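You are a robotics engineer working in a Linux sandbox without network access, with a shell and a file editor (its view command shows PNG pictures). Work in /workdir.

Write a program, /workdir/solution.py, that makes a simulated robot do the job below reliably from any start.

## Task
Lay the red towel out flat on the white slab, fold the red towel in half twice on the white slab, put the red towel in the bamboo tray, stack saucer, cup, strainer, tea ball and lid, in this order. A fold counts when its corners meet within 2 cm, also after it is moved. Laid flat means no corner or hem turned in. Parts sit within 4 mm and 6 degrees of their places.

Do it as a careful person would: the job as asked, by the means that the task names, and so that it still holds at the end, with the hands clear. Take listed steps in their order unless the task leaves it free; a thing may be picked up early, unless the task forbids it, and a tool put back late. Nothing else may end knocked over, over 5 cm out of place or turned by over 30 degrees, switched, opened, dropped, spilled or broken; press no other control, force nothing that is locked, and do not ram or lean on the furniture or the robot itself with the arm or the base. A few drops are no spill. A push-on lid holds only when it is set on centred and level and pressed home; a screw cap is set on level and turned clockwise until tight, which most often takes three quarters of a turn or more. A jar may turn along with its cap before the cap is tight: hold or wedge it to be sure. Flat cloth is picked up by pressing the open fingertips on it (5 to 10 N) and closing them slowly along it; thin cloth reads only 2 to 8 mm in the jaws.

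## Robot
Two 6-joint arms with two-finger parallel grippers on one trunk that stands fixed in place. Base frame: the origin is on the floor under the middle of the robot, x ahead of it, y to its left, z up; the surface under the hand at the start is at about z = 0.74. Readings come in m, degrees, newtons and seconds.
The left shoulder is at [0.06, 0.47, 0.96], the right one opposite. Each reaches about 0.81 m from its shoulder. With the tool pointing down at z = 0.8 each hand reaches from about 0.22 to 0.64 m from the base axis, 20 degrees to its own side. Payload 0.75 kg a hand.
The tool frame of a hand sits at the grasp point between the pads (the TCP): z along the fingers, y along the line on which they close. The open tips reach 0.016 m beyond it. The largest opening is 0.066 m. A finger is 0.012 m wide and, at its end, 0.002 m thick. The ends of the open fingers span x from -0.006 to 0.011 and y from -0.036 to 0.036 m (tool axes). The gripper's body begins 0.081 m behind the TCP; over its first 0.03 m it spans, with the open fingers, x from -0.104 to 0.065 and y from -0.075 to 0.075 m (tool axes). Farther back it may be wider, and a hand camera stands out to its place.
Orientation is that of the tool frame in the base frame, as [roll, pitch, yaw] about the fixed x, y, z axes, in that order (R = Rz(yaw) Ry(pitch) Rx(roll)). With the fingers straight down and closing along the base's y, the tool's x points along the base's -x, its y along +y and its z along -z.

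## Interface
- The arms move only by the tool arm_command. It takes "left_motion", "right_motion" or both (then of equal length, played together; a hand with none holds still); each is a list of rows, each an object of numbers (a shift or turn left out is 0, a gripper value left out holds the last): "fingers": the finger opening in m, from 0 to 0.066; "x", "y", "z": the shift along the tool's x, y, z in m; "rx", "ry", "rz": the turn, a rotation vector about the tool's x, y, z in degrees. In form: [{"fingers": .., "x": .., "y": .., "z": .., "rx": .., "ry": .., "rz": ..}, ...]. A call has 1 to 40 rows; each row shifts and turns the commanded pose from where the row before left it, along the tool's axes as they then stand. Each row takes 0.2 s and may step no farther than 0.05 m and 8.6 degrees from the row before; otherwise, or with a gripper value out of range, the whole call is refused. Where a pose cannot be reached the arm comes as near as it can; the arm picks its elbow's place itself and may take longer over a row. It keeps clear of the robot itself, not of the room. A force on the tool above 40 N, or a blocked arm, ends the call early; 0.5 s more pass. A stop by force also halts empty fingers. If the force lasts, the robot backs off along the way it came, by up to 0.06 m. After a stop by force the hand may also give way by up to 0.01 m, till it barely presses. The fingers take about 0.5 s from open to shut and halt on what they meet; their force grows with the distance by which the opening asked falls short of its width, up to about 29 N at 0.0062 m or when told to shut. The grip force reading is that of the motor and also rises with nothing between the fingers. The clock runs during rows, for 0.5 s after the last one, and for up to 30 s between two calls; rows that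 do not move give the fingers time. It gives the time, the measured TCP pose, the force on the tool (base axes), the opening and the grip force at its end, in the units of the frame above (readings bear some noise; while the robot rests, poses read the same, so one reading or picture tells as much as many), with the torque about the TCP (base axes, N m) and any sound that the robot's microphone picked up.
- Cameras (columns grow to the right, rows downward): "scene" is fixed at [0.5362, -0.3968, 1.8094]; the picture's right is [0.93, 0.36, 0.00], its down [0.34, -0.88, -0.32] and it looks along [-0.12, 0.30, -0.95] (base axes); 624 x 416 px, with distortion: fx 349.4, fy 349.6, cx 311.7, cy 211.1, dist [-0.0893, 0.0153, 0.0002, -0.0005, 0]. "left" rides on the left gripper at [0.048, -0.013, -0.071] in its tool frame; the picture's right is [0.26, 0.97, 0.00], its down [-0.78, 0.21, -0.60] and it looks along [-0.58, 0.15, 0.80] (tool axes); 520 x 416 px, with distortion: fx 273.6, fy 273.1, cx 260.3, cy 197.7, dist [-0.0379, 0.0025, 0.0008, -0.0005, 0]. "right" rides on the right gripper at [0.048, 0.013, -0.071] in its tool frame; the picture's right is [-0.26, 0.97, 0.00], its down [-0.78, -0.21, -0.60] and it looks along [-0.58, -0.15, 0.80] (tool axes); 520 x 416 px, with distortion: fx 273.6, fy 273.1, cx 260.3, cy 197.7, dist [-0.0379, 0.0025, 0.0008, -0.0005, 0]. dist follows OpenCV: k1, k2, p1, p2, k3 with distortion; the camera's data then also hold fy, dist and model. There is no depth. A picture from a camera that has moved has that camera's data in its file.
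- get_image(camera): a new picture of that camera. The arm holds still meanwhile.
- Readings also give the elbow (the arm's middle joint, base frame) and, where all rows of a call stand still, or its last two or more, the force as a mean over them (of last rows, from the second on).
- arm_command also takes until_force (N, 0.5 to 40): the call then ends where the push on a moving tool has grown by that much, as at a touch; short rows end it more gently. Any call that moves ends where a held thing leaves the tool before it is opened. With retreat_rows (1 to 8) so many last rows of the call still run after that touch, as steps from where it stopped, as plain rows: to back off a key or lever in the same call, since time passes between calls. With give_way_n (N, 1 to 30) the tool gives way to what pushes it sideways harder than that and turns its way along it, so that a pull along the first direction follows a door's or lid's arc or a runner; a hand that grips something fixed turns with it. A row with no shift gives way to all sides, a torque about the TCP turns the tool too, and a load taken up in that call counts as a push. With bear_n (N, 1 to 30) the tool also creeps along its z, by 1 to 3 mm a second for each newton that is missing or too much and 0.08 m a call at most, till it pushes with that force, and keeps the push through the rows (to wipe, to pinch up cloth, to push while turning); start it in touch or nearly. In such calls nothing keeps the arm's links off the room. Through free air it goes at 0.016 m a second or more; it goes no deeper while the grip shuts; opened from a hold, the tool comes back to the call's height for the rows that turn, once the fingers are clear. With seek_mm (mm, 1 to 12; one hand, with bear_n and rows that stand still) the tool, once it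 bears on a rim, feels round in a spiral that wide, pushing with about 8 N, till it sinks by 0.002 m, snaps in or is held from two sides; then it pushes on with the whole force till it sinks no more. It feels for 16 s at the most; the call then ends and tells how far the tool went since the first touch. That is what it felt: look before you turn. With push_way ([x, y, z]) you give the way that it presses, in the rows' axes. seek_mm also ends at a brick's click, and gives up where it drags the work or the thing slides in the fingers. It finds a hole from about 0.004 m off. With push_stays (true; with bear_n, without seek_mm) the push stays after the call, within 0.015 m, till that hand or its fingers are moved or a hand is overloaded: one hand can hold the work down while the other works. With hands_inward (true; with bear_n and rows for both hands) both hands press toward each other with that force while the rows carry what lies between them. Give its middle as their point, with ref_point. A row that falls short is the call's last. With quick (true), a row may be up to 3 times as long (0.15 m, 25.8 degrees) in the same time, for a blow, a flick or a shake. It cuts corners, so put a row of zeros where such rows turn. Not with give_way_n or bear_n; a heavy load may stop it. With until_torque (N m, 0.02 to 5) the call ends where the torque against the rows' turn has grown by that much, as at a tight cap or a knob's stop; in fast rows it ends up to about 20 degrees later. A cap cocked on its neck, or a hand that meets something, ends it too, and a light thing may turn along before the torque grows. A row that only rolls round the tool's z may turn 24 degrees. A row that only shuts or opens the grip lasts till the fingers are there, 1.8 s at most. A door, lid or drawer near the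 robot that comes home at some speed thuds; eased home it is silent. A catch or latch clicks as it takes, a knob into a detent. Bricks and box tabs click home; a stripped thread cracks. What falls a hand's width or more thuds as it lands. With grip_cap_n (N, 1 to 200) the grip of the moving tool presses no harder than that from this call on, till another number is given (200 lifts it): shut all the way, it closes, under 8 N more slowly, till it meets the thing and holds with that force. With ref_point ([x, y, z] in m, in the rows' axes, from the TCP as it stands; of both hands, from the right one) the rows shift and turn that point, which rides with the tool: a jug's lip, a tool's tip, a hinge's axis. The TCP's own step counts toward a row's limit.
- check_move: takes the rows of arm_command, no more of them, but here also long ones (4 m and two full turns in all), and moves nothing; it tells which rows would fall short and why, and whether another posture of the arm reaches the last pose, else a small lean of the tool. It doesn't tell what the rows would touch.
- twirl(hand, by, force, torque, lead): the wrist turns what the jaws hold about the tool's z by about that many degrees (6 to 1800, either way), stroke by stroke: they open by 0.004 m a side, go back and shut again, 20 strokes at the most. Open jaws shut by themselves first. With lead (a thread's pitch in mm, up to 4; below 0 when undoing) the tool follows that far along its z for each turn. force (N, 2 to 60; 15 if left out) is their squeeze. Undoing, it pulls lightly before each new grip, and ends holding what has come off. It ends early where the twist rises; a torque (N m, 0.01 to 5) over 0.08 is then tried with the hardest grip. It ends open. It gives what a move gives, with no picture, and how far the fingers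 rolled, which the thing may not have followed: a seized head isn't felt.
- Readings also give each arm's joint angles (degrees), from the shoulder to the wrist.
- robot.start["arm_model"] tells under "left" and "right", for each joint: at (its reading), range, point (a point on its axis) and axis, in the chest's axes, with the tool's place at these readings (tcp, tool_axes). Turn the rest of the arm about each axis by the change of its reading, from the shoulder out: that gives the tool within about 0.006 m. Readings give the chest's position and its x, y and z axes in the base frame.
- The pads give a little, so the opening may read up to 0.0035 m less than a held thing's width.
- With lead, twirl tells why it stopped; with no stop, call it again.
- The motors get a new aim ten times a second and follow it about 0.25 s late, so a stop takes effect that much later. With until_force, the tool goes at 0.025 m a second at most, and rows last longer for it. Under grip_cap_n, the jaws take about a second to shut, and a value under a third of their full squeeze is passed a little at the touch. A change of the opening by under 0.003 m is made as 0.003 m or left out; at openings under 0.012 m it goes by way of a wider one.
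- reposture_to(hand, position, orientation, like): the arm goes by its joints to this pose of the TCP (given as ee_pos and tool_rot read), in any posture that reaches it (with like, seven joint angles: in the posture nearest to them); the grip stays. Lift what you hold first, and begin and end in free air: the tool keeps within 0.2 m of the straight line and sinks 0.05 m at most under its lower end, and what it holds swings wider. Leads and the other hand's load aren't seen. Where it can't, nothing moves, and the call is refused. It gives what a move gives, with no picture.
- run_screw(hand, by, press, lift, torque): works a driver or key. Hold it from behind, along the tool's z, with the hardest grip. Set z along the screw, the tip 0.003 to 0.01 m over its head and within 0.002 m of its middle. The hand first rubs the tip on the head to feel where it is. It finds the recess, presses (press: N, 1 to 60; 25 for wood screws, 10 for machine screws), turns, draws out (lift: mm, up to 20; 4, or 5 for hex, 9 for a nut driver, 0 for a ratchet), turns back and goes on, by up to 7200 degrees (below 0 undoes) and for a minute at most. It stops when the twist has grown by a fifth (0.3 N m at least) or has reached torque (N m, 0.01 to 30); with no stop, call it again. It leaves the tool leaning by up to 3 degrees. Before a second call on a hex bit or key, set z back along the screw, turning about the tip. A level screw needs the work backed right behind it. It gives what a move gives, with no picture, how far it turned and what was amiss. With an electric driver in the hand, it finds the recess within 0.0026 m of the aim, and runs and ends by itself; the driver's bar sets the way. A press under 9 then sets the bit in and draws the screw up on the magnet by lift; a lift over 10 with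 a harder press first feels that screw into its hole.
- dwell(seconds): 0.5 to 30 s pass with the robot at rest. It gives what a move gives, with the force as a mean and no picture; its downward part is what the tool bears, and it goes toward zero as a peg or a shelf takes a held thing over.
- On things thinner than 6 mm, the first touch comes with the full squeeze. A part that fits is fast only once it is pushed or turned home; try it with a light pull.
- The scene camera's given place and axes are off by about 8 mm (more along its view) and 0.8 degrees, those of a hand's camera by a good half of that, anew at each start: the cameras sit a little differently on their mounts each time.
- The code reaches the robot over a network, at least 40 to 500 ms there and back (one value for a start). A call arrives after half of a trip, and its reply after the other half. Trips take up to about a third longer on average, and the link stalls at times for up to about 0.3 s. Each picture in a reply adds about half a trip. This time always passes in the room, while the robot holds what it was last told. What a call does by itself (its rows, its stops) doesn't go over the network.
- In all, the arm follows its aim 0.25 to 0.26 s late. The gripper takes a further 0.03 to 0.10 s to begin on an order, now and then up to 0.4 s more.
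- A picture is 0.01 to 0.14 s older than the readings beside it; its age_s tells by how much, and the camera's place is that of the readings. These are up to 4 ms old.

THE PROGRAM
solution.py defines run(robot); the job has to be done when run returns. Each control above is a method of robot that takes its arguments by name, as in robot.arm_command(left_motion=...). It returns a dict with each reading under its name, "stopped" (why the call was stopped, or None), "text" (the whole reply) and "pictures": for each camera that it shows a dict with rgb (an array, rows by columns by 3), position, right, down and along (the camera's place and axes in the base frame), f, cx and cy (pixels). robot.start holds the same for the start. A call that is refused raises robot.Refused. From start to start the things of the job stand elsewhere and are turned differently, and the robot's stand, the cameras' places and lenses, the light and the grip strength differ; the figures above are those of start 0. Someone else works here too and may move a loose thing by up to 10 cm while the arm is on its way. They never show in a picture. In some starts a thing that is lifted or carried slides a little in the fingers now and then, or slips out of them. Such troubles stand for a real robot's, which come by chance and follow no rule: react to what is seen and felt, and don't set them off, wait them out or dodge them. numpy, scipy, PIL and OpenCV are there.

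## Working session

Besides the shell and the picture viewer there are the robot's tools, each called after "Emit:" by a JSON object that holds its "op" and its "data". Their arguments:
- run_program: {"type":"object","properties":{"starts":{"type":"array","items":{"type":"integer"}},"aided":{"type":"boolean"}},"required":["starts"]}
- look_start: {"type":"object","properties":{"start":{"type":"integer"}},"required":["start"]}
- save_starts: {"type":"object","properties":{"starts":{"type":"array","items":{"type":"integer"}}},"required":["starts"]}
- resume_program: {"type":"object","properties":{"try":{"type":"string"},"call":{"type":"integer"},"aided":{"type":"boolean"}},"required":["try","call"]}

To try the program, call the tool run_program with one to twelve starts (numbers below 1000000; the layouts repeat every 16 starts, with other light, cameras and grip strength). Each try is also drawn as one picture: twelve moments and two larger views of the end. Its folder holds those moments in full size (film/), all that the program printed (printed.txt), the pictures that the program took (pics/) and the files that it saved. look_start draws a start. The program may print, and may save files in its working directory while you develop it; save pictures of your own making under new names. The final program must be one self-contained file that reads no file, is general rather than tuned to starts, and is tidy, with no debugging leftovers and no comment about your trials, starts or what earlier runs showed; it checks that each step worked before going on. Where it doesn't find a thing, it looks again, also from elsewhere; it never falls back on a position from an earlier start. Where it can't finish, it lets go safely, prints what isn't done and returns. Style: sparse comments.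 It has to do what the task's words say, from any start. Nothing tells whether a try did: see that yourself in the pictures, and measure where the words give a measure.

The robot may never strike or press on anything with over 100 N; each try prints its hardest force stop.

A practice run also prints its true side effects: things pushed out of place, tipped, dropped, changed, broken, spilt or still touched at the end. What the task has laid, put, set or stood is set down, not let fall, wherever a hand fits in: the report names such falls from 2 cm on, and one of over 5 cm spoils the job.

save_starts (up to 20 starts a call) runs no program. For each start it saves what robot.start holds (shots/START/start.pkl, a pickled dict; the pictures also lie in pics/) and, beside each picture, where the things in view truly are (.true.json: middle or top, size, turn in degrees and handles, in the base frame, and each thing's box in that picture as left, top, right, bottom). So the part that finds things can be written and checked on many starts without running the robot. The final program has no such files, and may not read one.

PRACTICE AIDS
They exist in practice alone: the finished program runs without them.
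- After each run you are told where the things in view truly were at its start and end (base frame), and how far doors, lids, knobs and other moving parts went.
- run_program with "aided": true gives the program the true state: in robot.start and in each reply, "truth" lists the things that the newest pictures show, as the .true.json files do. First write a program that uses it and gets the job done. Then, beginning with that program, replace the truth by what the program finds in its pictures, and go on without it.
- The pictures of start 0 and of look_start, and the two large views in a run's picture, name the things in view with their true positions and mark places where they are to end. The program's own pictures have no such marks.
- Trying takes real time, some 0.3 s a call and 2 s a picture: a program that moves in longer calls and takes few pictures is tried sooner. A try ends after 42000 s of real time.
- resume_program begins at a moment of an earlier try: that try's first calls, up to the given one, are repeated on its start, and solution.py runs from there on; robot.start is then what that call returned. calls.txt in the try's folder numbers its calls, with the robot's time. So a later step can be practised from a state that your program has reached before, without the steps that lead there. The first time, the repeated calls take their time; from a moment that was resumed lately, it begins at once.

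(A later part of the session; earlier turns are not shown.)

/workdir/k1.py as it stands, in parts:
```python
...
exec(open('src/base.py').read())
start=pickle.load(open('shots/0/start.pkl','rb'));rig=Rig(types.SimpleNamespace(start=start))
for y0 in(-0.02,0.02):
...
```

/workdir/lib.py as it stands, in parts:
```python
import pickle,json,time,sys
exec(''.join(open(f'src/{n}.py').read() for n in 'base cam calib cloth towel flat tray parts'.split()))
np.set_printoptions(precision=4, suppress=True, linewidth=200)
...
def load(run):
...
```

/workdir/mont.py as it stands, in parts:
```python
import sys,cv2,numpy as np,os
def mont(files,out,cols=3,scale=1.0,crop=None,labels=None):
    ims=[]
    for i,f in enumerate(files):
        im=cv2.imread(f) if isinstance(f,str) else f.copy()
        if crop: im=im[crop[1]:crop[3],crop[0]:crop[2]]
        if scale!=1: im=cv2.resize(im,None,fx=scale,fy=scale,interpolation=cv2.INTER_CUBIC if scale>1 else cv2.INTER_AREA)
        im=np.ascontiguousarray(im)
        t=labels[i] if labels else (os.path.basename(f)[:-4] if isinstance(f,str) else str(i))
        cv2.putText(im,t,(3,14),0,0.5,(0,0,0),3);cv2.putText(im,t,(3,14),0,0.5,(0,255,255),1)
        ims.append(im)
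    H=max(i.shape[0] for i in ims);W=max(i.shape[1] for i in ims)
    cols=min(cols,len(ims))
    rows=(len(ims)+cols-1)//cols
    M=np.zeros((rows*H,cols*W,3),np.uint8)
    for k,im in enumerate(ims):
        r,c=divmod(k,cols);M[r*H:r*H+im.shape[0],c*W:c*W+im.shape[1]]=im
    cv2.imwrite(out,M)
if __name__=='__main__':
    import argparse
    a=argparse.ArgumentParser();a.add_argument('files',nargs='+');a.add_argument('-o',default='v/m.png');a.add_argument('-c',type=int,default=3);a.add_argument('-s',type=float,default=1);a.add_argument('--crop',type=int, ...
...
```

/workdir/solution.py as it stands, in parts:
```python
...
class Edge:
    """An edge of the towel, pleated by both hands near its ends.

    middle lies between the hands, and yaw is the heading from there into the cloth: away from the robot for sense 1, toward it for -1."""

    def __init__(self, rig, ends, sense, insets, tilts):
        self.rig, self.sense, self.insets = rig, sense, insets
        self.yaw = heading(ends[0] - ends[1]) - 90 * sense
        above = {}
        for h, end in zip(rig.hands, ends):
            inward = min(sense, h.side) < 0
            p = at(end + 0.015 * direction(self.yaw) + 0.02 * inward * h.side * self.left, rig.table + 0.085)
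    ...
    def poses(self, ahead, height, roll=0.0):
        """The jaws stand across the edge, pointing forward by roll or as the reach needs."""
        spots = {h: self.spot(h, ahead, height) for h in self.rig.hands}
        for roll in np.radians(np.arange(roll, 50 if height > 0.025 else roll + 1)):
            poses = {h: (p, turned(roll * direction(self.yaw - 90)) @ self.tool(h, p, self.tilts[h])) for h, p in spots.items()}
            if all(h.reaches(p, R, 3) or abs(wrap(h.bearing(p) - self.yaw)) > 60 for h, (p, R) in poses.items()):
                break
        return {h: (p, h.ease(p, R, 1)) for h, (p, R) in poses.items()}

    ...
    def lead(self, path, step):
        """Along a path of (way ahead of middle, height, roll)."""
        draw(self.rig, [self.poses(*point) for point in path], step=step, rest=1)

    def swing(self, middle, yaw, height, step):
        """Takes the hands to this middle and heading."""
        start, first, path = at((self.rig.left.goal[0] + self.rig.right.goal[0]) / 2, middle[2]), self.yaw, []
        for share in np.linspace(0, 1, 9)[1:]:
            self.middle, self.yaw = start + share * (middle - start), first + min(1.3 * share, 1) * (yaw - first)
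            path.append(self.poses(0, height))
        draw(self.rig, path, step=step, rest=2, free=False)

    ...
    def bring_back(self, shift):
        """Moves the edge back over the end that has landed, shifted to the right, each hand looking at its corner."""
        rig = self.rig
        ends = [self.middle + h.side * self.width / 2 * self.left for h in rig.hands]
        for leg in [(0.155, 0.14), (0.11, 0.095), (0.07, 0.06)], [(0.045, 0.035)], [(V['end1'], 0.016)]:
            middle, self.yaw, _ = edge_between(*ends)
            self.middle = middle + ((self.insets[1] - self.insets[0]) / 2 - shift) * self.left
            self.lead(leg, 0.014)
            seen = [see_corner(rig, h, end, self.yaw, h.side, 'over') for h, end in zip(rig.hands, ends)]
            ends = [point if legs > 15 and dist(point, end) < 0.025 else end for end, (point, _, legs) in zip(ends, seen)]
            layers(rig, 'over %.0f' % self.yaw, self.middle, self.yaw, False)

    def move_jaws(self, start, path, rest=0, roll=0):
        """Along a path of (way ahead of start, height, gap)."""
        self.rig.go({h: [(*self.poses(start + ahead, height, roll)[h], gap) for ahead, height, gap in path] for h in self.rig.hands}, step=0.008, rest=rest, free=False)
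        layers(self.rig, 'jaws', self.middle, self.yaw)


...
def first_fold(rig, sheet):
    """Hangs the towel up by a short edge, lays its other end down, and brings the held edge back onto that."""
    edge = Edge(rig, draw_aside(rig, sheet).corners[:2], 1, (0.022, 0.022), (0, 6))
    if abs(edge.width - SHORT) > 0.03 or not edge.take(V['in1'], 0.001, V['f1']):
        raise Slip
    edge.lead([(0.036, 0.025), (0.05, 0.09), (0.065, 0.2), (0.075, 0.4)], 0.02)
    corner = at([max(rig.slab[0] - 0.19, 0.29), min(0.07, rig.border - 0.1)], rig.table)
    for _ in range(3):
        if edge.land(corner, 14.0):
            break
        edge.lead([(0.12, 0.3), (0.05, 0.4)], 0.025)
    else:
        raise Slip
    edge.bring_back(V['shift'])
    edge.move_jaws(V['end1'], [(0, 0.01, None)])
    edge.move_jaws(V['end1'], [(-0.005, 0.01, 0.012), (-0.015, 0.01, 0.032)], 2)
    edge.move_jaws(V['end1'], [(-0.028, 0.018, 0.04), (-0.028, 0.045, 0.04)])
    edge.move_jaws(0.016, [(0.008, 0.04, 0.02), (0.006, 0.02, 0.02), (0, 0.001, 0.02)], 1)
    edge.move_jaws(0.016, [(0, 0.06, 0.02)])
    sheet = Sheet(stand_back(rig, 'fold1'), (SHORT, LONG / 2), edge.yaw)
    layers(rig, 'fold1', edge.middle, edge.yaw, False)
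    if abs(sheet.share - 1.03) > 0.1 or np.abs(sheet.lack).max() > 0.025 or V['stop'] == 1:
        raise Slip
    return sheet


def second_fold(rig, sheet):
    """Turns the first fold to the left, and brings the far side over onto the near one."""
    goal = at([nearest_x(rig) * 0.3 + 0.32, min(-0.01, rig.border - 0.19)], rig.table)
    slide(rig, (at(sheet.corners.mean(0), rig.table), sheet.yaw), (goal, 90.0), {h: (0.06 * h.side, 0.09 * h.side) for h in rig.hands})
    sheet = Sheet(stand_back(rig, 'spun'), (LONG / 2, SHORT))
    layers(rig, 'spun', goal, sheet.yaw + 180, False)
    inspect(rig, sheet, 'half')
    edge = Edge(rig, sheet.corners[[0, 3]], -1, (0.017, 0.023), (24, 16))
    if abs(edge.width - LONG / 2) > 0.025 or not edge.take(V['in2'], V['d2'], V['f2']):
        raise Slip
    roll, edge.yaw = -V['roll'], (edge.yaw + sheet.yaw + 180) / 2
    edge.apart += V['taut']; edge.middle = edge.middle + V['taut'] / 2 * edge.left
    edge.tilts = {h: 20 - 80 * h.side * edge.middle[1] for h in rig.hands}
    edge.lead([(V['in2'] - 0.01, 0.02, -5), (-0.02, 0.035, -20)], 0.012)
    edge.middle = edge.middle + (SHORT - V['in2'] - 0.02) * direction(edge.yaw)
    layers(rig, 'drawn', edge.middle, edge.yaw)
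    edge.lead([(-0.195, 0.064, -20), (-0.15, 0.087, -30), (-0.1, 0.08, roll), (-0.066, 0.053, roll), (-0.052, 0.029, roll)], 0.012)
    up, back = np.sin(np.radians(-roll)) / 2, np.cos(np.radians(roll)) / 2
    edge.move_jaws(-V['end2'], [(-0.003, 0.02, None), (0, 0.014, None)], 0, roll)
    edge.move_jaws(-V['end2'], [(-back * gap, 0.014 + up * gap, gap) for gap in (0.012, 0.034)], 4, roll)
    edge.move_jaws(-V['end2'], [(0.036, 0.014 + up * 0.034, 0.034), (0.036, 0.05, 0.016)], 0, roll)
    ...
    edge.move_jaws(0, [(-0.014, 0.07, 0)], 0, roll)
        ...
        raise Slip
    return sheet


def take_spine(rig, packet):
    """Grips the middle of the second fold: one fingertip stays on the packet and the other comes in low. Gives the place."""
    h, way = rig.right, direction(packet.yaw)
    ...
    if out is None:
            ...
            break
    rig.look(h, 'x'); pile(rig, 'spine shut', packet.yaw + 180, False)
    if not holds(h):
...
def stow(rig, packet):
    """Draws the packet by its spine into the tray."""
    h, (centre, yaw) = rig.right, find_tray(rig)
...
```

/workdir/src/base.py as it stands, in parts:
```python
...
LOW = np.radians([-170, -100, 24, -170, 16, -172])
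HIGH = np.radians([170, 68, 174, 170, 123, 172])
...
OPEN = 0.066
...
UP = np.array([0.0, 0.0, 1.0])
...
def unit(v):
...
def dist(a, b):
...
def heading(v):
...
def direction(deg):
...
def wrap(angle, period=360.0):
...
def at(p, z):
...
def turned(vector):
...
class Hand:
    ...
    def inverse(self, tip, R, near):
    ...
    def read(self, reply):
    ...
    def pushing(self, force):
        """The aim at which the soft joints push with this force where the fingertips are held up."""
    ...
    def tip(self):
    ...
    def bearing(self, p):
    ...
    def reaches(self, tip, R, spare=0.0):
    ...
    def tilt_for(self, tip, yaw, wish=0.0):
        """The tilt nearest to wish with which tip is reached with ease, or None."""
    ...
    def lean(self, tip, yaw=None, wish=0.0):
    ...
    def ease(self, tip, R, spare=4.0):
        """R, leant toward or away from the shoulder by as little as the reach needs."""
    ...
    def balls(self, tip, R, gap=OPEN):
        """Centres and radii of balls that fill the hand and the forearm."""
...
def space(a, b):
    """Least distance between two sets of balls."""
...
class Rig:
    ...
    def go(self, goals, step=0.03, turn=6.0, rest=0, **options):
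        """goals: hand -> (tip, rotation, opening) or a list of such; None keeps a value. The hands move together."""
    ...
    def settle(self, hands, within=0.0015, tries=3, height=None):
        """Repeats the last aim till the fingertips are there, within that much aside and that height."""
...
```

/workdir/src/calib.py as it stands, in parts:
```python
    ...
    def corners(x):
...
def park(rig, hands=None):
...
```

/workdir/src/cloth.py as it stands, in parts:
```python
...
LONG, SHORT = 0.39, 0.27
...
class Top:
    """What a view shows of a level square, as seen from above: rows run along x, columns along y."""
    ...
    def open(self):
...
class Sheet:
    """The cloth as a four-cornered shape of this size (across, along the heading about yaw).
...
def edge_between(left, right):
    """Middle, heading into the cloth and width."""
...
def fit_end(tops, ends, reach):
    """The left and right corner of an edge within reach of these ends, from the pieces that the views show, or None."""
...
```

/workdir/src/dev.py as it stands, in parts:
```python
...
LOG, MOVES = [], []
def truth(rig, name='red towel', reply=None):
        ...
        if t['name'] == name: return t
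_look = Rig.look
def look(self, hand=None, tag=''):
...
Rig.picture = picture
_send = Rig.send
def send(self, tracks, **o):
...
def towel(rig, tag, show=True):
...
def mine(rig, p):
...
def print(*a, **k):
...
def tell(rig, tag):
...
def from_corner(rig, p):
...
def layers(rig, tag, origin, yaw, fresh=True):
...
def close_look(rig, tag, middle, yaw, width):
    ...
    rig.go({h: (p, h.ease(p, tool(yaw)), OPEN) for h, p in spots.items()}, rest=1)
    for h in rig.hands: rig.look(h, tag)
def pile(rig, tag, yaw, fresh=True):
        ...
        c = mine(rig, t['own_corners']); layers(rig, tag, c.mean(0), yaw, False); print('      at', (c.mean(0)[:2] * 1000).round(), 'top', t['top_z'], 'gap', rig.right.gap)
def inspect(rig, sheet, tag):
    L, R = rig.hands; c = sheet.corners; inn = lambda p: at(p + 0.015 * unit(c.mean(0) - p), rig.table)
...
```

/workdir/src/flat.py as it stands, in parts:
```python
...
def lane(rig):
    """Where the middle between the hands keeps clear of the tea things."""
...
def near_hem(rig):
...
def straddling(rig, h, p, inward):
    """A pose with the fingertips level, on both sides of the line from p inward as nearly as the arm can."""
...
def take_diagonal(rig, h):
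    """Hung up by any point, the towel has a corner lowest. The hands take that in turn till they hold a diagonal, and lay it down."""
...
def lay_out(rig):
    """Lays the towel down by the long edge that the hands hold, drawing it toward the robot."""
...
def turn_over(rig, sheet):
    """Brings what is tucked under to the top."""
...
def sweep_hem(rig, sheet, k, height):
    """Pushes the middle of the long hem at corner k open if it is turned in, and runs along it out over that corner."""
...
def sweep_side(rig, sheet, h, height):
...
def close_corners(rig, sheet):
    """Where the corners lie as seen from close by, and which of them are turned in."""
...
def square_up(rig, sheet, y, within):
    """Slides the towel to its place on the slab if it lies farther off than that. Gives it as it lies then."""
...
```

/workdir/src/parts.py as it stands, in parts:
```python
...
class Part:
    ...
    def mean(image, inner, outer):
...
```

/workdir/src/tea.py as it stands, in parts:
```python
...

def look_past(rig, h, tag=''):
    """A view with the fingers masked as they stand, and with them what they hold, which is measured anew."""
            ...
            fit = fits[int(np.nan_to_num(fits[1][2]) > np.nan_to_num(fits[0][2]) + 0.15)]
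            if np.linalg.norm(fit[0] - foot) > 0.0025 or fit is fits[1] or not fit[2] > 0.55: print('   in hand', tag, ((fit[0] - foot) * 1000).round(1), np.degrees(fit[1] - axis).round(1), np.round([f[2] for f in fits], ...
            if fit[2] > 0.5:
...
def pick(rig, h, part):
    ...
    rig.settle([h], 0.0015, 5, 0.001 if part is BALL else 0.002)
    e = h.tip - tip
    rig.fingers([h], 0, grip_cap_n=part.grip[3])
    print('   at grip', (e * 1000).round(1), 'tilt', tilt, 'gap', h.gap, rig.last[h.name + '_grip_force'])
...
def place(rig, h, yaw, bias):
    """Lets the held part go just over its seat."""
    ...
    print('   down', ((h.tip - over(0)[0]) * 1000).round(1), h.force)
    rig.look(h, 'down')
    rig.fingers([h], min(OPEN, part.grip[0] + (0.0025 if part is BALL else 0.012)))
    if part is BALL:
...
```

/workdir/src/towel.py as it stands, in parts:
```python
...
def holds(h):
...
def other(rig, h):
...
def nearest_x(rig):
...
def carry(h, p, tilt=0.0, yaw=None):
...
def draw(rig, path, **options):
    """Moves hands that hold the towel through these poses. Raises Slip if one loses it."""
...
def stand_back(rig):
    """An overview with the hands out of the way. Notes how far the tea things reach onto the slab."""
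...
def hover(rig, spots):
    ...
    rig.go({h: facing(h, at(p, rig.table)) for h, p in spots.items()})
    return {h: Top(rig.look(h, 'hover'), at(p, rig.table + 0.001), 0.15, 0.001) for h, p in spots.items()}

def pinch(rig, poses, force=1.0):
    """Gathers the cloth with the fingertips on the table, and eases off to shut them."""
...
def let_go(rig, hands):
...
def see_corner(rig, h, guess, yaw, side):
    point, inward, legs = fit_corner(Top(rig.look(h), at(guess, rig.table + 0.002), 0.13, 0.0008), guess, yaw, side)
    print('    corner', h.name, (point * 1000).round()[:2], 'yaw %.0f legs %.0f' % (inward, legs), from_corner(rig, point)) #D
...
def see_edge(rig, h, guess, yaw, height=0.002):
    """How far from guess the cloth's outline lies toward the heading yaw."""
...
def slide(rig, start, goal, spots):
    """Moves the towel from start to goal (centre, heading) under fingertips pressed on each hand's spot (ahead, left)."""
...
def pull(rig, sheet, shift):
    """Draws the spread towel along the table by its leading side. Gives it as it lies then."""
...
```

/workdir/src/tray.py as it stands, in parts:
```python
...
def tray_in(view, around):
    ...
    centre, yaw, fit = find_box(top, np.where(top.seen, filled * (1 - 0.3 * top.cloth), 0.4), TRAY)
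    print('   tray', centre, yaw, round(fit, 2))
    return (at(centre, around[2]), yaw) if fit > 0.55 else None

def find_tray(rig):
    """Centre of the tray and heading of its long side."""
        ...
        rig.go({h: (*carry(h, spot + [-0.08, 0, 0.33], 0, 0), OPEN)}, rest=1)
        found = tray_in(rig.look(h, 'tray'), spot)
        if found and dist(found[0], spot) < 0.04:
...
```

```bash
cd /workdir && cat > src/fold.py <<'EOF'


# ---------------------------------------------------------------- folding

V = dict(end1=0.02, shift=0.0, over=0.009, stop=9) #D


class Edge:
    """An edge of the towel, pleated by both hands near its ends.

    middle lies between the hands, and yaw is the heading from there into the cloth: away from the robot for sense 1, toward it for -1."""

    def __init__(self, rig, ends, sense, insets, tilts):
        self.rig, self.sense, self.insets = rig, sense, insets
        self.yaw = heading(ends[0] - ends[1]) - 90 * sense
        rig.go({h: self.above(h, end) for h, end in zip(rig.hands, ends)}, rest=1)
        middle, yaw, self.width = edge_between(*(see_corner(rig, h, end, self.yaw, h.side * sense) for h, end in zip(rig.hands, ends)))
        if abs(self.width - dist(*ends)) > 0.03:
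            raise Slip
        self.yaw, self.apart = yaw + 90 - 90 * sense, self.width - sum(insets)
        self.middle = at(middle, rig.table) + (insets[1] - insets[0]) / 2 * self.left
        self.tilts = {}
        for h, wish in zip(rig.hands, tilts):
            needed = [h.tilt_for(self.spot(h, ahead, 0), self.yaw + 90 * max(sense, h.side), wish) for ahead in (0.01, 0.035)]
            self.tilts[h] = min(max(wish, *(90 if tilt is None else tilt for tilt in needed)), wish + 24)

    @property
    def left(self):
        return direction(self.yaw + 90 * self.sense)

    def spot(self, h, ahead, height):
        return self.middle + ahead * direction(self.yaw) + h.side * self.apart / 2 * self.left + height * UP

    def tool(self, h, p, tilt):
        return tool(min(wrap(self.yaw + 90 * max(self.sense, h.side)), h.bearing(p) + 165), tilt)

    def above(self, h, end):
        inward = min(self.sense, h.side) < 0
        p = at(end + 0.015 * direction(self.yaw) + 0.02 * inward * h.side * self.left, self.rig.table + 0.085)
        return p, h.ease(p, self.tool(h, p, 8 * inward)), OPEN

    def poses(self, ahead, height, roll=0.0):
        """The jaws stand across the edge, pointing forward by roll or as the reach needs."""
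        spots = {h: self.spot(h, ahead, height) for h in self.rig.hands}
        for roll in np.radians(np.arange(roll, 50 if height > 0.025 else roll + 1)):
            poses = {h: (p, turned(roll * direction(self.yaw - 90)) @ self.tool(h, p, self.tilts[h])) for h, p in spots.items()}
            if all(h.reaches(p, R, 3) or abs(wrap(h.bearing(p) - self.yaw)) > 60 for h, (p, R) in poses.items()):
                break
        return {h: (p, h.ease(p, R, 1)) for h, (p, R) in poses.items()}

    def pleat(self, depths, drop):
        """The inner fingertips hold the cloth down this far in while the outer ones, lower by drop, push its edge in along the table."""
        def pose(h, gap, height=0.0):
            return self.poses(depths[h] - gap / 2, height, np.degrees(drop / gap))[h]

        rig, gaps = self.rig, np.linspace(0.043 if self.sense > 0 else 0.05, 0.013, 7)
        rig.go({h: [(*pose(h, gaps[0], height), gaps[0]) for height in (0.05, 0.016)] for h in depths})
        rig.settle(depths, 0.002)
        rig.go({h: pose(h, gaps[0], 0.001) for h in depths}, step=0.005, free=False)
        for _ in range(4):
            tracks = {h: [] for h in depths}
            for h in depths:
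                for gap in gaps:
                    h.aim = h.inverse(*pose(h, gap), h.aim + h.offset) - h.offset
                    tracks[h].append((h.pushing(-3.3 * UP), gap))
            if rig.send(tracks, free=False):
                break
            gaps = gaps[min(np.abs(gaps - h.gap).argmin() for h in depths):]
        for h in depths: print('   pleat', h.name, self.tilts[h], h.gap, ((h.tip - pose(h, 0.013)[0]) @ np.array([direction(self.yaw), self.left, UP]).T * 1000).round(1), h.force); rig.look(h) #D
        for _ in range(3):
            if rig.go({h: [(*pose(h, 0.01), 0)] * 2 for h in depths}, free=False):
                break
        layers(rig, 'taken', self.middle, self.yaw) #D

    def take(self, depth, thickness):
        rig = self.rig
        self.pleat({h: depth for h in rig.hands}, thickness)
        for h in rig.hands:
            for drop in (thickness + 0.0015, thickness - 0.001):
                if not holds(h):
                    spot = self.spot(h, 0, 0)
                    rig.go({h: [self.poses(depth, 0.03)[h], (*self.poses(0.01, 0.07)[h], OPEN)]}, rest=1)
                    self.pleat({h: depth + see_edge(rig, h, spot, self.yaw)}, drop)
            if not holds(h):
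                raise Slip
        if self.sense > 0:
            self.widen(*(h.side * (h.tip - self.middle) @ self.left - self.apart / 2 for h in rig.hands))

    def widen(self, left, right):
        self.insets, self.apart = (self.insets[0] - left, self.insets[1] - right), self.apart + left + right
        self.middle = self.middle + (left - right) / 2 * self.left

    def lead(self, path, step):
        """Along a path of (way ahead of middle, height, roll)."""
        draw(self.rig, [self.poses(*point) for point in path], step=step, rest=1)

    def swing(self, middle, yaw, height, step):
        """Takes the hands to this middle and heading."""
        start, first, path = at((self.rig.left.goal[0] + self.rig.right.goal[0]) / 2, middle[2]), self.yaw, []
        for share in np.linspace(0, 1, 9)[1:]:
            self.middle, self.yaw = start + share * (middle - start), first + min(1.3 * share, 1) * (yaw - first)
            path.append(self.poses(0, height))
        draw(self.rig, path, step=step, rest=2, free=False)

    def land(self, corner, yaw):
        """Drags the hanging end to about this left corner, and lays the cloth away from there. Gives that end's corners."""
        ends = [corner, corner + self.width * direction(yaw - 90)]
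        tail = edge_between(*ends)[0]
        for _ in range(3):
            self.swing(tail - 0.055 * direction(yaw), yaw, 0.4, 0.02)
            self.middle = tail
            layers(self.rig, 'hang', tail, yaw) #D
            self.lead([(-0.05, 0.37), (0, 0.355), (0.07, 0.343), (0.115, 0.31), (0.15, 0.262), (0.175, 0.19)], 0.016)
            seen = see_end(self.rig, (None, *self.rig.hands), ends, 0.05)
            layers(self.rig, 'land', tail, yaw, False) #D
            if seen and abs(edge_between(*seen)[1] - yaw) < 11:
                return seen
            self.lead([(0.12, 0.3), (0.05, 0.4)], 0.025)
        raise Slip

    def bring_back(self, ends):
        """Moves the edge back over the end that has landed."""
        for leg in [(0.155, 0.14), (0.11, 0.095), (0.07, 0.06)], [(0.045, 0.035)], [(V['end1'], 0.016)]:
            middle, self.yaw, _ = edge_between(*ends)
            self.middle = middle + ((self.insets[1] - self.insets[0]) / 2 - V['shift']) * self.left
            self.lead(leg, 0.014)
            if leg[-1][1] > 0.02:
                ends = see_end(self.rig, self.rig.hands, ends, 0.02) or ends
            layers(self.rig, 'over %.0f' % self.yaw, self.middle, self.yaw, leg[-1][1] < 0.02) #D

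    def move_jaws(self, start, path, rest=0, roll=0):
        """Along a path of (way ahead of start, height, gap)."""
        goals = {h: [(*self.poses(start + ahead, height, roll)[h], gap) for ahead, height, gap in path] for h in self.rig.hands}
        self.rig.go(goals, step=0.008, rest=rest, free=False)
        layers(self.rig, 'jaws', self.middle, self.yaw) #D


def see_end(rig, cameras, ends, reach):
    middle, _, width = edge_between(*ends)
    seen = fit_end([Top(rig.look(h), middle + 0.002 * UP, width / 2 + reach + 0.015, 0.001) for h in cameras], ends, reach)
    print('   end seen', seen and [(((p - e) * 1000).round()[:2].tolist(), from_corner(rig, p)) for p, e in zip(seen, ends)]) #D
    return seen


def first_fold(rig, sheet):
    """Hangs the towel up by a short edge, lays its other end down, and brings the held edge back onto that."""
    for _ in range(3):
        shift = np.minimum([0.278, 0.06, 0] - at(sheet.corners[1], 0), 0)
        if np.linalg.norm(shift) > 0.018:
            sheet = pull(rig, sheet, shift)
    edge = Edge(rig, sheet.corners[:2], 1, (0.022, 0.022), (0, 6))
    edge.take(0.033, 0.001)
    edge.apart += np.clip(SHORT - edge.width, 0, 0.012) + 0.003
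    edge.width = SHORT - 0.003
    edge.lead([(0.036, 0.025), (0.05, 0.09), (0.065, 0.2)], 0.02)
    edge.tilts = {rig.left: 0, rig.right: 6}
    edge.lead([(0.075, 0.4)], 0.02)
    edge.bring_back(edge.land(at([max(rig.slab[0] - 0.19, 0.29), min(0.07, rig.border - 0.1)], rig.table), 14.0))
    edge.move_jaws(V['end1'], [(0, 0.01, None)])
    edge.move_jaws(V['end1'], [(-0.005, 0.01, 0.012), (-0.015, 0.01, 0.032)], 2)
    edge.move_jaws(V['end1'], [(-0.028, 0.018, 0.04), (-0.028, 0.045, 0.04)])
    edge.move_jaws(0, [(0.01, 0.05, 0), (0.024, 0.04, 0), (0.022, 0.02, 0), (0.017, 0.002, 0), (0.01, 0.002, 0)], 1)
    edge.move_jaws(0, [(0.01, 0.06, 0)])
    sheet = Sheet(stand_back(rig), (SHORT, LONG / 2), edge.yaw)
    layers(rig, 'FOLD1', edge.middle, edge.yaw, False) #D
    if abs(sheet.share - 1.03) > 0.1 or np.abs(sheet.lack).max() > 0.025:
        raise Slip
    return sheet


def second_fold(rig, sheet):
    """Turns the first fold to the left, and brings the far side over onto the near one."""
    goal, roll = at([nearest_x(rig) * 0.3 + 0.32, min(-0.01, rig.border - 0.19)], rig.table), -40
    slide(rig, (at(sheet.corners.mean(0), rig.table), sheet.yaw), (goal, 90.0), {h: (0.06 * h.side, 0.09 * h.side) for h in rig.hands})
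    sheet = Sheet(stand_back(rig), (LONG / 2, SHORT))
    layers(rig, 'spun', goal, sheet.yaw + 180, False); peek(rig, sheet, 'half') #D
    edge = Edge(rig, sheet.corners[[0, 3]], -1, (0.017, 0.023), (26, 20))
    edge.take(0.04, 0.002)
    edge.yaw = (edge.yaw + sheet.yaw + 180) / 2
    edge.widen(0.005, 0)
    edge.tilts = {h: 24 - 80 * h.side * edge.middle[1] for h in rig.hands}
    edge.lead([(0.03, 0.02, -5), (-0.02, 0.035, -20)], 0.012)
    layers(rig, 'drawn', edge.middle, edge.yaw) #D
    ends = [at(p, rig.table) - 0.04 * direction(edge.yaw) for p in sheet.corners[1:3]]
    ends = see_end(rig, (None, *rig.hands), ends, 0.04) or ends
    lip = np.clip(SHORT - 0.024 - (edge_between(*ends)[0] - edge.middle) @ direction(edge.yaw), 0.026, 0.045)
    print('   lip', lip, SHORT - 0.024 - (edge_between(*ends)[0] - edge.middle) @ direction(edge.yaw)) #D
    for leg in [(-0.21, 0.066, -20), (-0.16, 0.092, -30), (-0.1, 0.086, roll)], [(-0.062, 0.058, roll)], [(-0.012 - lip, 0.029, roll)]:
        edge.middle = edge.middle + (edge_between(*ends)[0] - edge.middle) @ direction(edge.yaw) * direction(edge.yaw)
        edge.lead(leg, 0.012)
        if leg[-1][1] > 0.03:
            ends = see_end(rig, rig.hands, ends, 0.02) or ends
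        layers(rig, 'arc', edge.middle, edge.yaw) #D
    end, up, back = V['over'] - lip, np.sin(np.radians(-roll)) / 2, np.cos(np.radians(roll)) / 2
    edge.move_jaws(end, [(-0.003, 0.02, None), (0, 0.014, None)], 0, roll)
    edge.move_jaws(end, [(-back * gap, 0.014 + up * gap, gap) for gap in (0.012, 0.034)], 4, roll)
    edge.move_jaws(end, [(0.036, 0.014 + up * 0.034, 0.034), (0.036, 0.05, 0.016)], 0, roll)
    edge.move_jaws(end, [(-0.02, 0.045, 0), (-0.018, 0.032, 0), (0.002, 0.016, 0), (0.016, 0.003, 0)], 2, roll)
    edge.move_jaws(end, [(0.014, 0.07, 0)], 0, roll)
    sheet = Sheet(stand_back(rig), (LONG / 2, SHORT / 2), edge.yaw - 180)
    layers(rig, 'FOLD2', edge.middle, edge.yaw, False); peek(rig, sheet, 'packet') #D
    if abs(sheet.share - 1) > 0.2 or np.abs(sheet.lack).max() > 0.035:
        raise Slip
    return sheet


def take_spine(rig, packet):
    """Grips the middle of the second fold: one fingertip stays on the packet and the other comes in low. Gives the place."""
    h, way = rig.right, direction(packet.yaw)
    middle = at(packet.corners[[0, 3]].mean(0), rig.table)
    rig.go({h: (middle + 0.1 * UP, h.lean(middle + 0.1 * UP, packet.yaw + 90), OPEN)}, rest=1)
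    inner = middle + (see_edge(rig, h, middle, packet.yaw, 0.008) - 0.042) * way
    R = h.lean(inner + 0.075 * way, packet.yaw + 90)

    def pose(gap, height=0.0):
        return inner + gap / 2 * way + height * UP, turned(min(0.006 / gap, 0.35) * direction(packet.yaw + 90)) @ R, gap

    rig.go({h: [pose(0.052, 0.06), pose(0.052, 0.03)]})
    rig.settle([h], 0.002)
    rig.go({h: pose(0.052)}, step=0.006, free=False)
    for _ in range(3):
        if rig.go({h: [pose(gap) for gap in np.linspace(max(h.gap, 0.014), 0.014, 7)[1:]] + [(pose(0.008, 0.002)[0], None, 0)] * 2}, free=False):
            break
    rig.look(h); pile(rig, 'spine shut', packet.yaw + 180, False) #D
    if not holds(h):
        raise Slip
    return inner


def stow(rig, packet):
    """Draws the packet by its spine into the tray."""
    h, (centre, yaw) = rig.right, find_tray(rig)
    start, way, back = take_spine(rig, packet), direction(packet.yaw), direction(yaw + 90)
    end = centre - 0.05 * back
    guides = np.array([start + 0.015 * way, start + 0.11 * direction(packet.yaw - 25), end + 0.36 * back + [0.03, 0, 0], end + 0.22 * back])
    draw(rig, [{h: (guides[0] + 0.03 * UP,)}], step=0.008, free=False)
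    path = [(np.array([(1 - u) ** 3, 3 * u * (1 - u) ** 2, 3 * u * u * (1 - u), u ** 3]) @ guides + 0.03 * UP, np.interp(u, (0, 0.7), (packet.yaw + 90, yaw)))
            for u in np.linspace(0, 1, 10)[1:]]
    draw(rig, [{h: carry(h, p, 0, turn)} for p, turn in path], step=0.015, free=False)
    pile(rig, 'dragged', yaw + 90) #D
    path = [end + behind * back + height * UP for behind, height in ((0.17, 0.055), (0.11, 0.055), (0.06, 0.04), (0.02, 0.028), (0, 0.014))]
    draw(rig, [{h: (p, tool(yaw))} for p in path], step=0.01, free=False)
    let_go(rig, [h])
    sheet = Sheet(stand_back(rig), (LONG / 2, SHORT / 2), yaw - 90)
    pile(rig, 'STOWED', yaw + 90, False); peek(rig, sheet, 'intray') #D
    return sheet
EOF
python3 - <<'EOF'
import re
s=open('/workdir/src/dev.py').read()
a=s.index('_look = Rig.look'); b=s.index('_send = Rig.send')
s=s[:a]+'''import sys
_look = Rig.look
def look(self, hand=None, tag=None):
    if tag is None:
        f, names = sys._getframe(1), []
        while f and len(names) < 8:
            if not f.f_code.co_name.startswith('<'): names.append(f.f_code.co_name)
            f = f.f_back
        tag = next(n for n in names if n not in ('overview', 'stand_back', 'hover', 'see_end', 'look_past'))
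    else: names = ['']
    v = _look(self, hand); LOG[-1].update(p=v.p, R=v.R, tag=tag, table=self.table)
    if names[0] == 'overview': tell(self, '%s #%d' % (tag, len(LOG) - 1))
    return v
Rig.look = look
def picture(self, cam):
    self.seen = self.robot.get_image(camera=cam); pic = self.seen['pictures'][cam]
    LOG.append(dict(tag='', cam=cam, pic=dict(pic, rgb=cv2.imencode('.jpg', pic['rgb'], [cv2.IMWRITE_JPEG_QUALITY, 93, cv2.IMWRITE_JPEG_SAMPLING_FACTOR, cv2.IMWRITE_JPEG_SAMPLING_FACTOR_444])[1]), truth=self.seen.get('truth'), q={h.name: h.q.copy() for h in self.hands}, gap={h.name: h.gap for h in self.hands}, off={h.name: h.offset.copy() for h in self.hands}, clock=self.last['clock'], call=len(MOVES)))
    return pic
Rig.picture = picture
'''+s[b:]
s=s.replace("def inspect(rig, sheet, tag):","def lowest(rig, h):\n    t = truth(rig, reply=rig.seen)\n    return t and 'T %.3f' % (h.tip[2] - mine(rig, t['own_corners'])[:, 2].min())\ndef peek(rig, sheet, tag):")
open('/workdir/src/dev.py','w').write(s)
s=open('/workdir/src/towel.py').read().replace("rig.look(h, 'hover')","rig.look(h)"); open('/workdir/src/towel.py','w').write(s)
s=open('/workdir/src/tray.py').read().replace("rig.look(h, 'tray')","rig.look(h)").replace("round(fit, 2))\n","round(fit, 2)) #D\n"); open('/workdir/src/tray.py','w').write(s)
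s=open('/workdir/src/tea.py').read()
s=s.replace("def look_past(rig, h, tag=''):","def look_past(rig, h):").replace("rig.look(h, tag)","rig.look(h)").replace("'   in hand', tag,","'   in hand',")
s=re.sub(r"look_past\(rig, h, '[^)]*\)","look_past(rig, h)",s)
s=s.replace("    rig.look(h, 'down')\n","    rig.look(h, 'down') #D\n").replace("    e = h.tip - tip\n","    e = h.tip - tip #D\n")
s='\n'.join(l+' #D' if 'print(' in l and not l.endswith('#D') else l for l in s.split('\n'))
open('/workdir/src/tea.py','w').write(s)
EOF
grep -n "look_past(\|#D" src/tea.py src/parts.py | cut -c1-150; grep -n "print" src/parts.py; grep -n "def picture" -A6 old/dev_v1.py | head -12 | cut -c1-200
```

```text
src/tea.py:16:def look_past(rig, h):
src/tea.py:29:            if np.linalg.norm(fit[0] - foot) > 0.0025 or fit is fits[1] or not fit[2] > 0.55: print('   in hand', ((fit[0] - foot) * 100
src/tea.py:128:    if in_turn: print('   spot', part.name, found) #D
src/tea.py:137:        seen.append(look_past(rig, h))
src/tea.py:155:        view = look_past(rig, h)
src/tea.py:158:            if part.foot is not None: print('   ball', ((part.foot - seat_of(part)) * 1000).round(1), off_truth(rig, part, part.foot, U
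src/tea.py:164:        if not support > 0.75 or stacked(part, 0.02): print('   see', part.name, foot, 'tilt %.0f support %.2f' % (np.degrees(np.arccos
src/tea.py:192:    foot, _, support = fit_rings([look_past(rig, h)], part, part.foot, part.axis, 0.006, 0.0004, 0.4)
src/tea.py:194:        print('   above', ((foot - part.foot) * 1000).round(1), round(support, 2)) #D
src/tea.py:202:    e = h.tip - tip #D
src/tea.py:204:    print('   at grip', (e * 1000).round(1), 'tilt', tilt, 'gap', h.gap, rig.last[h.name + '_grip_force']) #D
src/tea.py:237:            print('   base moved', ((base.foot - known) * 1000).round(1)) #D
src/tea.py:242:        foot, _, support = fit_rings([look_past(rig, h)], SAUCER, SAUCER.foot, UP, 0.004, 0.0004, 0.4)
src/tea.py:243:        print('   low', ((foot - SAUCER.foot) * 1000).round(1), round(support, 2)) #D
src/tea.py:254:    print('   down', ((h.tip - over(0)[0]) * 1000).round(1), h.force) #D
src/tea.py:255:    rig.look(h, 'down') #D
src/tea.py:279:        print(part.name, rig.last['clock']) #D
src/tea.py:287:                print('   cup off', ((CUP.foot - SAUCER.foot) * 1000).round(1), round(support, 2)) #D
src/tea.py:301:                print('   SLIP', h.gap, h.tip) #D
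13:def picture(self, cam, tag=''):
14-    pic = _picture(self, cam)
15-    LOG.append(dict(tag=tag, cam=cam, pic=dict(pic, rgb=cv2.imencode('.jpg', pic['rgb'], [cv2.IMWRITE_JPEG_QUALITY, 93, cv2.IMWRITE_JPEG_SAMPLING_FACTOR, cv2.IMWRITE_JPEG_SAMPLING_FACTOR_444])[1]),
16-    return pic
17-Rig.picture = picture
18-_send = Rig.send
19-def send(self, tracks, **o):
```

```bash
cd /workdir && cat > dry.py <<'EOF'
import pickle,sys,traceback,types
exec('\n'.join('' if l.endswith('#D') and not l.startswith('V =') else l for n in 'base cam calib cloth towel flat tray fold'.split() for l in open(f'src/{n}.py').read().split('\n')))
start=pickle.load(open('shots/0/start.pkl','rb'))
W={}; NOW={}
def send(self,tracks,free=True,gain=1,**o):
    st=[f for f in traceback.extract_stack() if f.name not in('send','go','draw','<module>','lead','settle','move_jaws','<lambda>')]
    key=NOW['case']+' '+'/'.join('%s:%d'%(f.name,f.lineno) for f in st[-2:]); w=W.setdefault(key,[1,99,1,1,0])
    for steps in zip(*tracks.values()):
        for h,(q,g) in zip(tracks,steps):
            h.q=h.aim=h.order=h.slack=q
            if g is not None: h.gap=max(g,0.002)
        B=[h.balls(*h.pose,h.gap) for h in self.hands]
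        w[0]=min(w[0],space(*B)); w[1]=min([w[1]]+[np.degrees(min((h.q-LOW).min(),(HIGH-h.q).min())) for h in tracks])
        for c,r in B:
            w[2]=min(w[2],(np.hypot(np.maximum(c[:,0]-0.185,0),np.maximum(c[:,2]-0.833,0))-r).min()); w[3]=min(w[3],(c[:,2]-r)[np.r_[:14,22]].min()-0.74)
        w[4]=max([w[4]]+[np.degrees(np.arccos(min(-h.pose[1][2,2],1))) for h in tracks])
    return True
Rig.send=send
Rig.fingers=lambda s,hs,o,**k:[setattr(h,'gap',o) for h in hs]
Rig.look=lambda *a:None
def fake(c,yaw,size=(LONG,SHORT),waist=(0,0)):
    k=np.array([at(c,0.74)+a*size[1]/2*direction(yaw)+b*size[0]/2*direction(yaw+90) for a,b in((1,1),(-1,1),(-1,-1),(1,-1))])
    return types.SimpleNamespace(corners=k,yaw=yaw,share=1,lack=np.zeros(4),waist=waist,lines=[((a+b)/2,unit(b-a)) for a,b in zip(k,np.roll(k,-1,0))])
see_corner=lambda rig,h,guess,*a:guess
def see_end(rig,c,ends,r): NOW['end']=edge_between(*ends); return ends
see_edge=lambda *a:0.0
hang_length=(lambda f:lambda rig,h:(rig.go({other(rig,h): carry(other(rig,h), [0.36, 0.4 * -h.side, rig.table + 0.24], 35, 100 * h.side)}),NOW['len'])[1])(0)
_slide=slide
def slide(rig,a,b,s): NOW['slid']=b; _slide(rig,a,b,s)
def stand_back(rig): park(rig); return sys._getframe(1).f_code.co_name
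def Sheet(tag,size=(LONG,SHORT),yaw=0):
    if size==(LONG/2,SHORT): return fake(NOW['slid'][0],NOW['slid'][1]-90,size)
    if size==(LONG,SHORT): return fake(*NOW['slid'],size)
    if tag=='stow': return fake(find_tray(rig)[0],yaw,size)
    m,y,w=NOW['end']; return fake(m+size[1]/2*direction(y),yaw,size)
Top=lambda *a:None
find_corners=lambda t:[]
end_of=lambda rig,top,way:(NOW['guess'],-way)
_te=take_end
def take_end(rig,h,g,w): NOW['guess']=g; _te(rig,h,g,w)
find_tray=lambda rig:(np.array([nearest_x(rig) + 0.182, min(-0.47, rig.slab[1] - 0.43), rig.table]), 0.0)
for sx,sy,b in ((0.448,-0.02,0.24),(0.448,0.03,0.145),(0.448,0.08,0.2),(0.498,-0.07,0.23),(0.498,0.03,0.24)):
    rig=Rig(types.SimpleNamespace(start=start)); rig.slab=np.array([sx,sy,0.74]); rig.border=sy+b; NOW['case']=''; park(rig); W.clear(); print('==',sx,sy,b)
    c=np.array([near_hem(rig)+0.135,lane(rig),0.74]); s=fake(c,0); L,R=rig.hands
    def held(h): pinch(rig,{h:straddling(rig,h,c-[0.1,0,0],direction(0))}); return h
    def diag(h,l): NOW['len']=l; NOW['guess']=c-[0.05,0,0]; take_diagonal(rig,held(h))
    def lay(): [setattr(h,'gap',0.002) for h in rig.hands]; lay_out(rig)
    cases={'fold':lambda:stow(rig,second_fold(rig,first_fold(rig,s)))}
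    if sys.argv[1:]:
        cases={**{'hem%d%s'%(k,'L'*(w>0)):lambda k=k,w=w:sweep_hem(rig,fake(c,0,waist=(w,0)),k,0.002) for k in range(4) for w in (0,0.04)},
          'sideL':lambda:sweep_side(rig,s,L,0.002),'sideR':lambda:sweep_side(rig,s,R,0.002),'turn':lambda:turn_over(rig,s),'close':lambda:close_corners(rig,s),
          'square':lambda:square_up(rig,fake(c,20),0,0),'diagL':lambda:diag(L,0.44),'diagR':lambda:diag(R,0.33),'lay':lay,
          **{'pull%d'%a:lambda a=a:pull(rig,fake(c-0.04*direction(a),0),0.04*direction(a)) for a in range(0,360,45)}}
    for NOW['case'],f in cases.items():
        try: f()
        except (Trouble,Slip): print(NOW['case'],traceback.format_exc()[-300:])
        rig.go({h:(at(h.tip,max(h.tip[2],0.88)),None,OPEN) for h in rig.hands}); park(rig)
    for k,w in W.items():
        if w[0]<0.012 or w[1]<0.3 or w[2]<0.012 or w[3]<0.02 or w[4]>50: print('  %-42s apart %.0f joint %.1f stand %.0f low %.0f tilt %.0f'%(k,w[0]*1e3,w[1],w[2]*1e3,w[3]*1e3,w[4]))
EOF
time python3 dry.py
```

```text
== 0.448 -0.02 0.24
  fold stand_back:30/park:521                apart 62 joint 8.7 stand 9 low 101 tilt 44
  fold first_fold:1420                       apart 30 joint 2.6 stand 164 low 265 tilt 65
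  fold land:1373/swing:1366                  apart 70 joint 1.4 stand 292 low 379 tilt 62
  fold second_fold:1453                      apart 24 joint 0.2 stand 23 low 43 tilt 52
  fold second_fold:1458                      apart 44 joint 9.5 stand 2 low 28 tilt 46
  fold second_fold:1459                      apart 44 joint 9.8 stand 7 low 32 tilt 46
  fold second_fold:1460                      apart 44 joint 10.4 stand -17 low 39 tilt 46
  fold second_fold:1461                      apart 44 joint 7.5 stand -17 low 17 tilt 46
  fold second_fold:1462                      apart 44 joint 9.1 stand -14 low 25 tilt 46
== 0.448 0.03 0.145
  fold stand_back:30/park:521                apart 62 joint 8.6 stand 9 low 101 tilt 44
  fold first_fold:1420                       apart 30 joint 2.6 stand 164 low 265 tilt 65
  fold land:1373/swing:1366                  apart 70 joint 1.4 stand 292 low 379 tilt 62
  fold second_fold:1453                      apart 24 joint 0.2 stand 23 low 43 tilt 52
  fold second_fold:1458                      apart 44 joint 9.4 stand 2 low 28 tilt 46
  fold second_fold:1459                      apart 44 joint 9.6 stand 7 low 32 tilt 46
  fold second_fold:1460                      apart 44 joint 10.2 stand -17 low 39 tilt 46
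  fold second_fold:1461                      apart 44 joint 7.4 stand -17 low 17 tilt 46
  fold second_fold:1462                      apart 44 joint 8.9 stand -14 low 24 tilt 46
== 0.448 0.08 0.2
  fold stand_back:30/park:521                apart 62 joint 8.7 stand 9 low 101 tilt 44
  fold first_fold:1420                       apart 30 joint 2.6 stand 164 low 265 tilt 65
  fold land:1373/swing:1366                  apart 70 joint 1.4 stand 292 low 379 tilt 62
  fold second_fold:1453                      apart 24 joint 0.2 stand 23 low 43 tilt 52
  fold second_fold:1458                      apart 44 joint 9.5 stand 2 low 28 tilt 46
  fold second_fold:1459                      apart 44 joint 9.8 stand 7 low 32 tilt 46
  fold second_fold:1460                      apart 44 joint 10.4 stand -17 low 39 tilt 46
  fold second_fold:1461                      apart 44 joint 7.5 stand -17 low 17 tilt 46
  fold second_fold:1462                      apart 44 joint 9.1 stand -14 low 25 tilt 46
== 0.498 -0.07 0.23
  fold first_fold:1420                       apart 30 joint 1.8 stand 163 low 265 tilt 65
  fold land:1373/swing:1366                  apart 70 joint 0.4 stand 293 low 379 tilt 62
  fold second_fold:1453                      apart 23 joint 0.2 stand 38 low 42 tilt 55
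  fold second_fold:1460                      apart 44 joint 8.3 stand -17 low 38 tilt 46
  fold second_fold:1461                      apart 44 joint 5.4 stand -12 low 16 tilt 46
  fold second_fold:1462                      apart 44 joint 7.0 stand 1 low 24 tilt 46
== 0.498 0.03 0.24
  fold first_fold:1420                       apart 30 joint 1.9 stand 165 low 265 tilt 65
  fold land:1373/swing:1366                  apart 70 joint 1.3 stand 289 low 379 tilt 62
  fold second_fold:1453                      apart 25 joint 0.0 stand 38 low 43 tilt 52
  fold second_fold:1460                      apart 44 joint 9.1 stand -17 low 39 tilt 46
  fold second_fold:1461                      apart 44 joint 6.1 stand -12 low 17 tilt 46
  fold second_fold:1462                      apart 44 joint 7.6 stand 1 low 25 tilt 46
real	0m2.878s
user	0m2.884s
sys	0m0.081s
```

```bash
cd /workdir && time python3 dry.py 1 | cut -c1-150 | head -120
```

```text
== 0.448 -0.02 0.24Traceback (most recent call last):
  File "/workdir/dry.py", line 55, in <module>
    try: f()
         ~^^
  File "/workdir/dry.py", line 51, in <lambda>
    'sideL':lambda:sweep_side(rig,s,L,0.002),'sideR':lambda:sweep_side(rig,s,R,0.002),'turn':lambda:turn_over(rig,s),'close':lambda:close_corners(rig,s),
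                                                                                                    ~~~~~~~~~^^^^^^^
  File "<string>", line 1073, in turn_over
TypeError: Edge.take() takes 3 positional arguments but 4 were given

real	0m0.956s
user	0m1.082s
sys	0m0.049s
```

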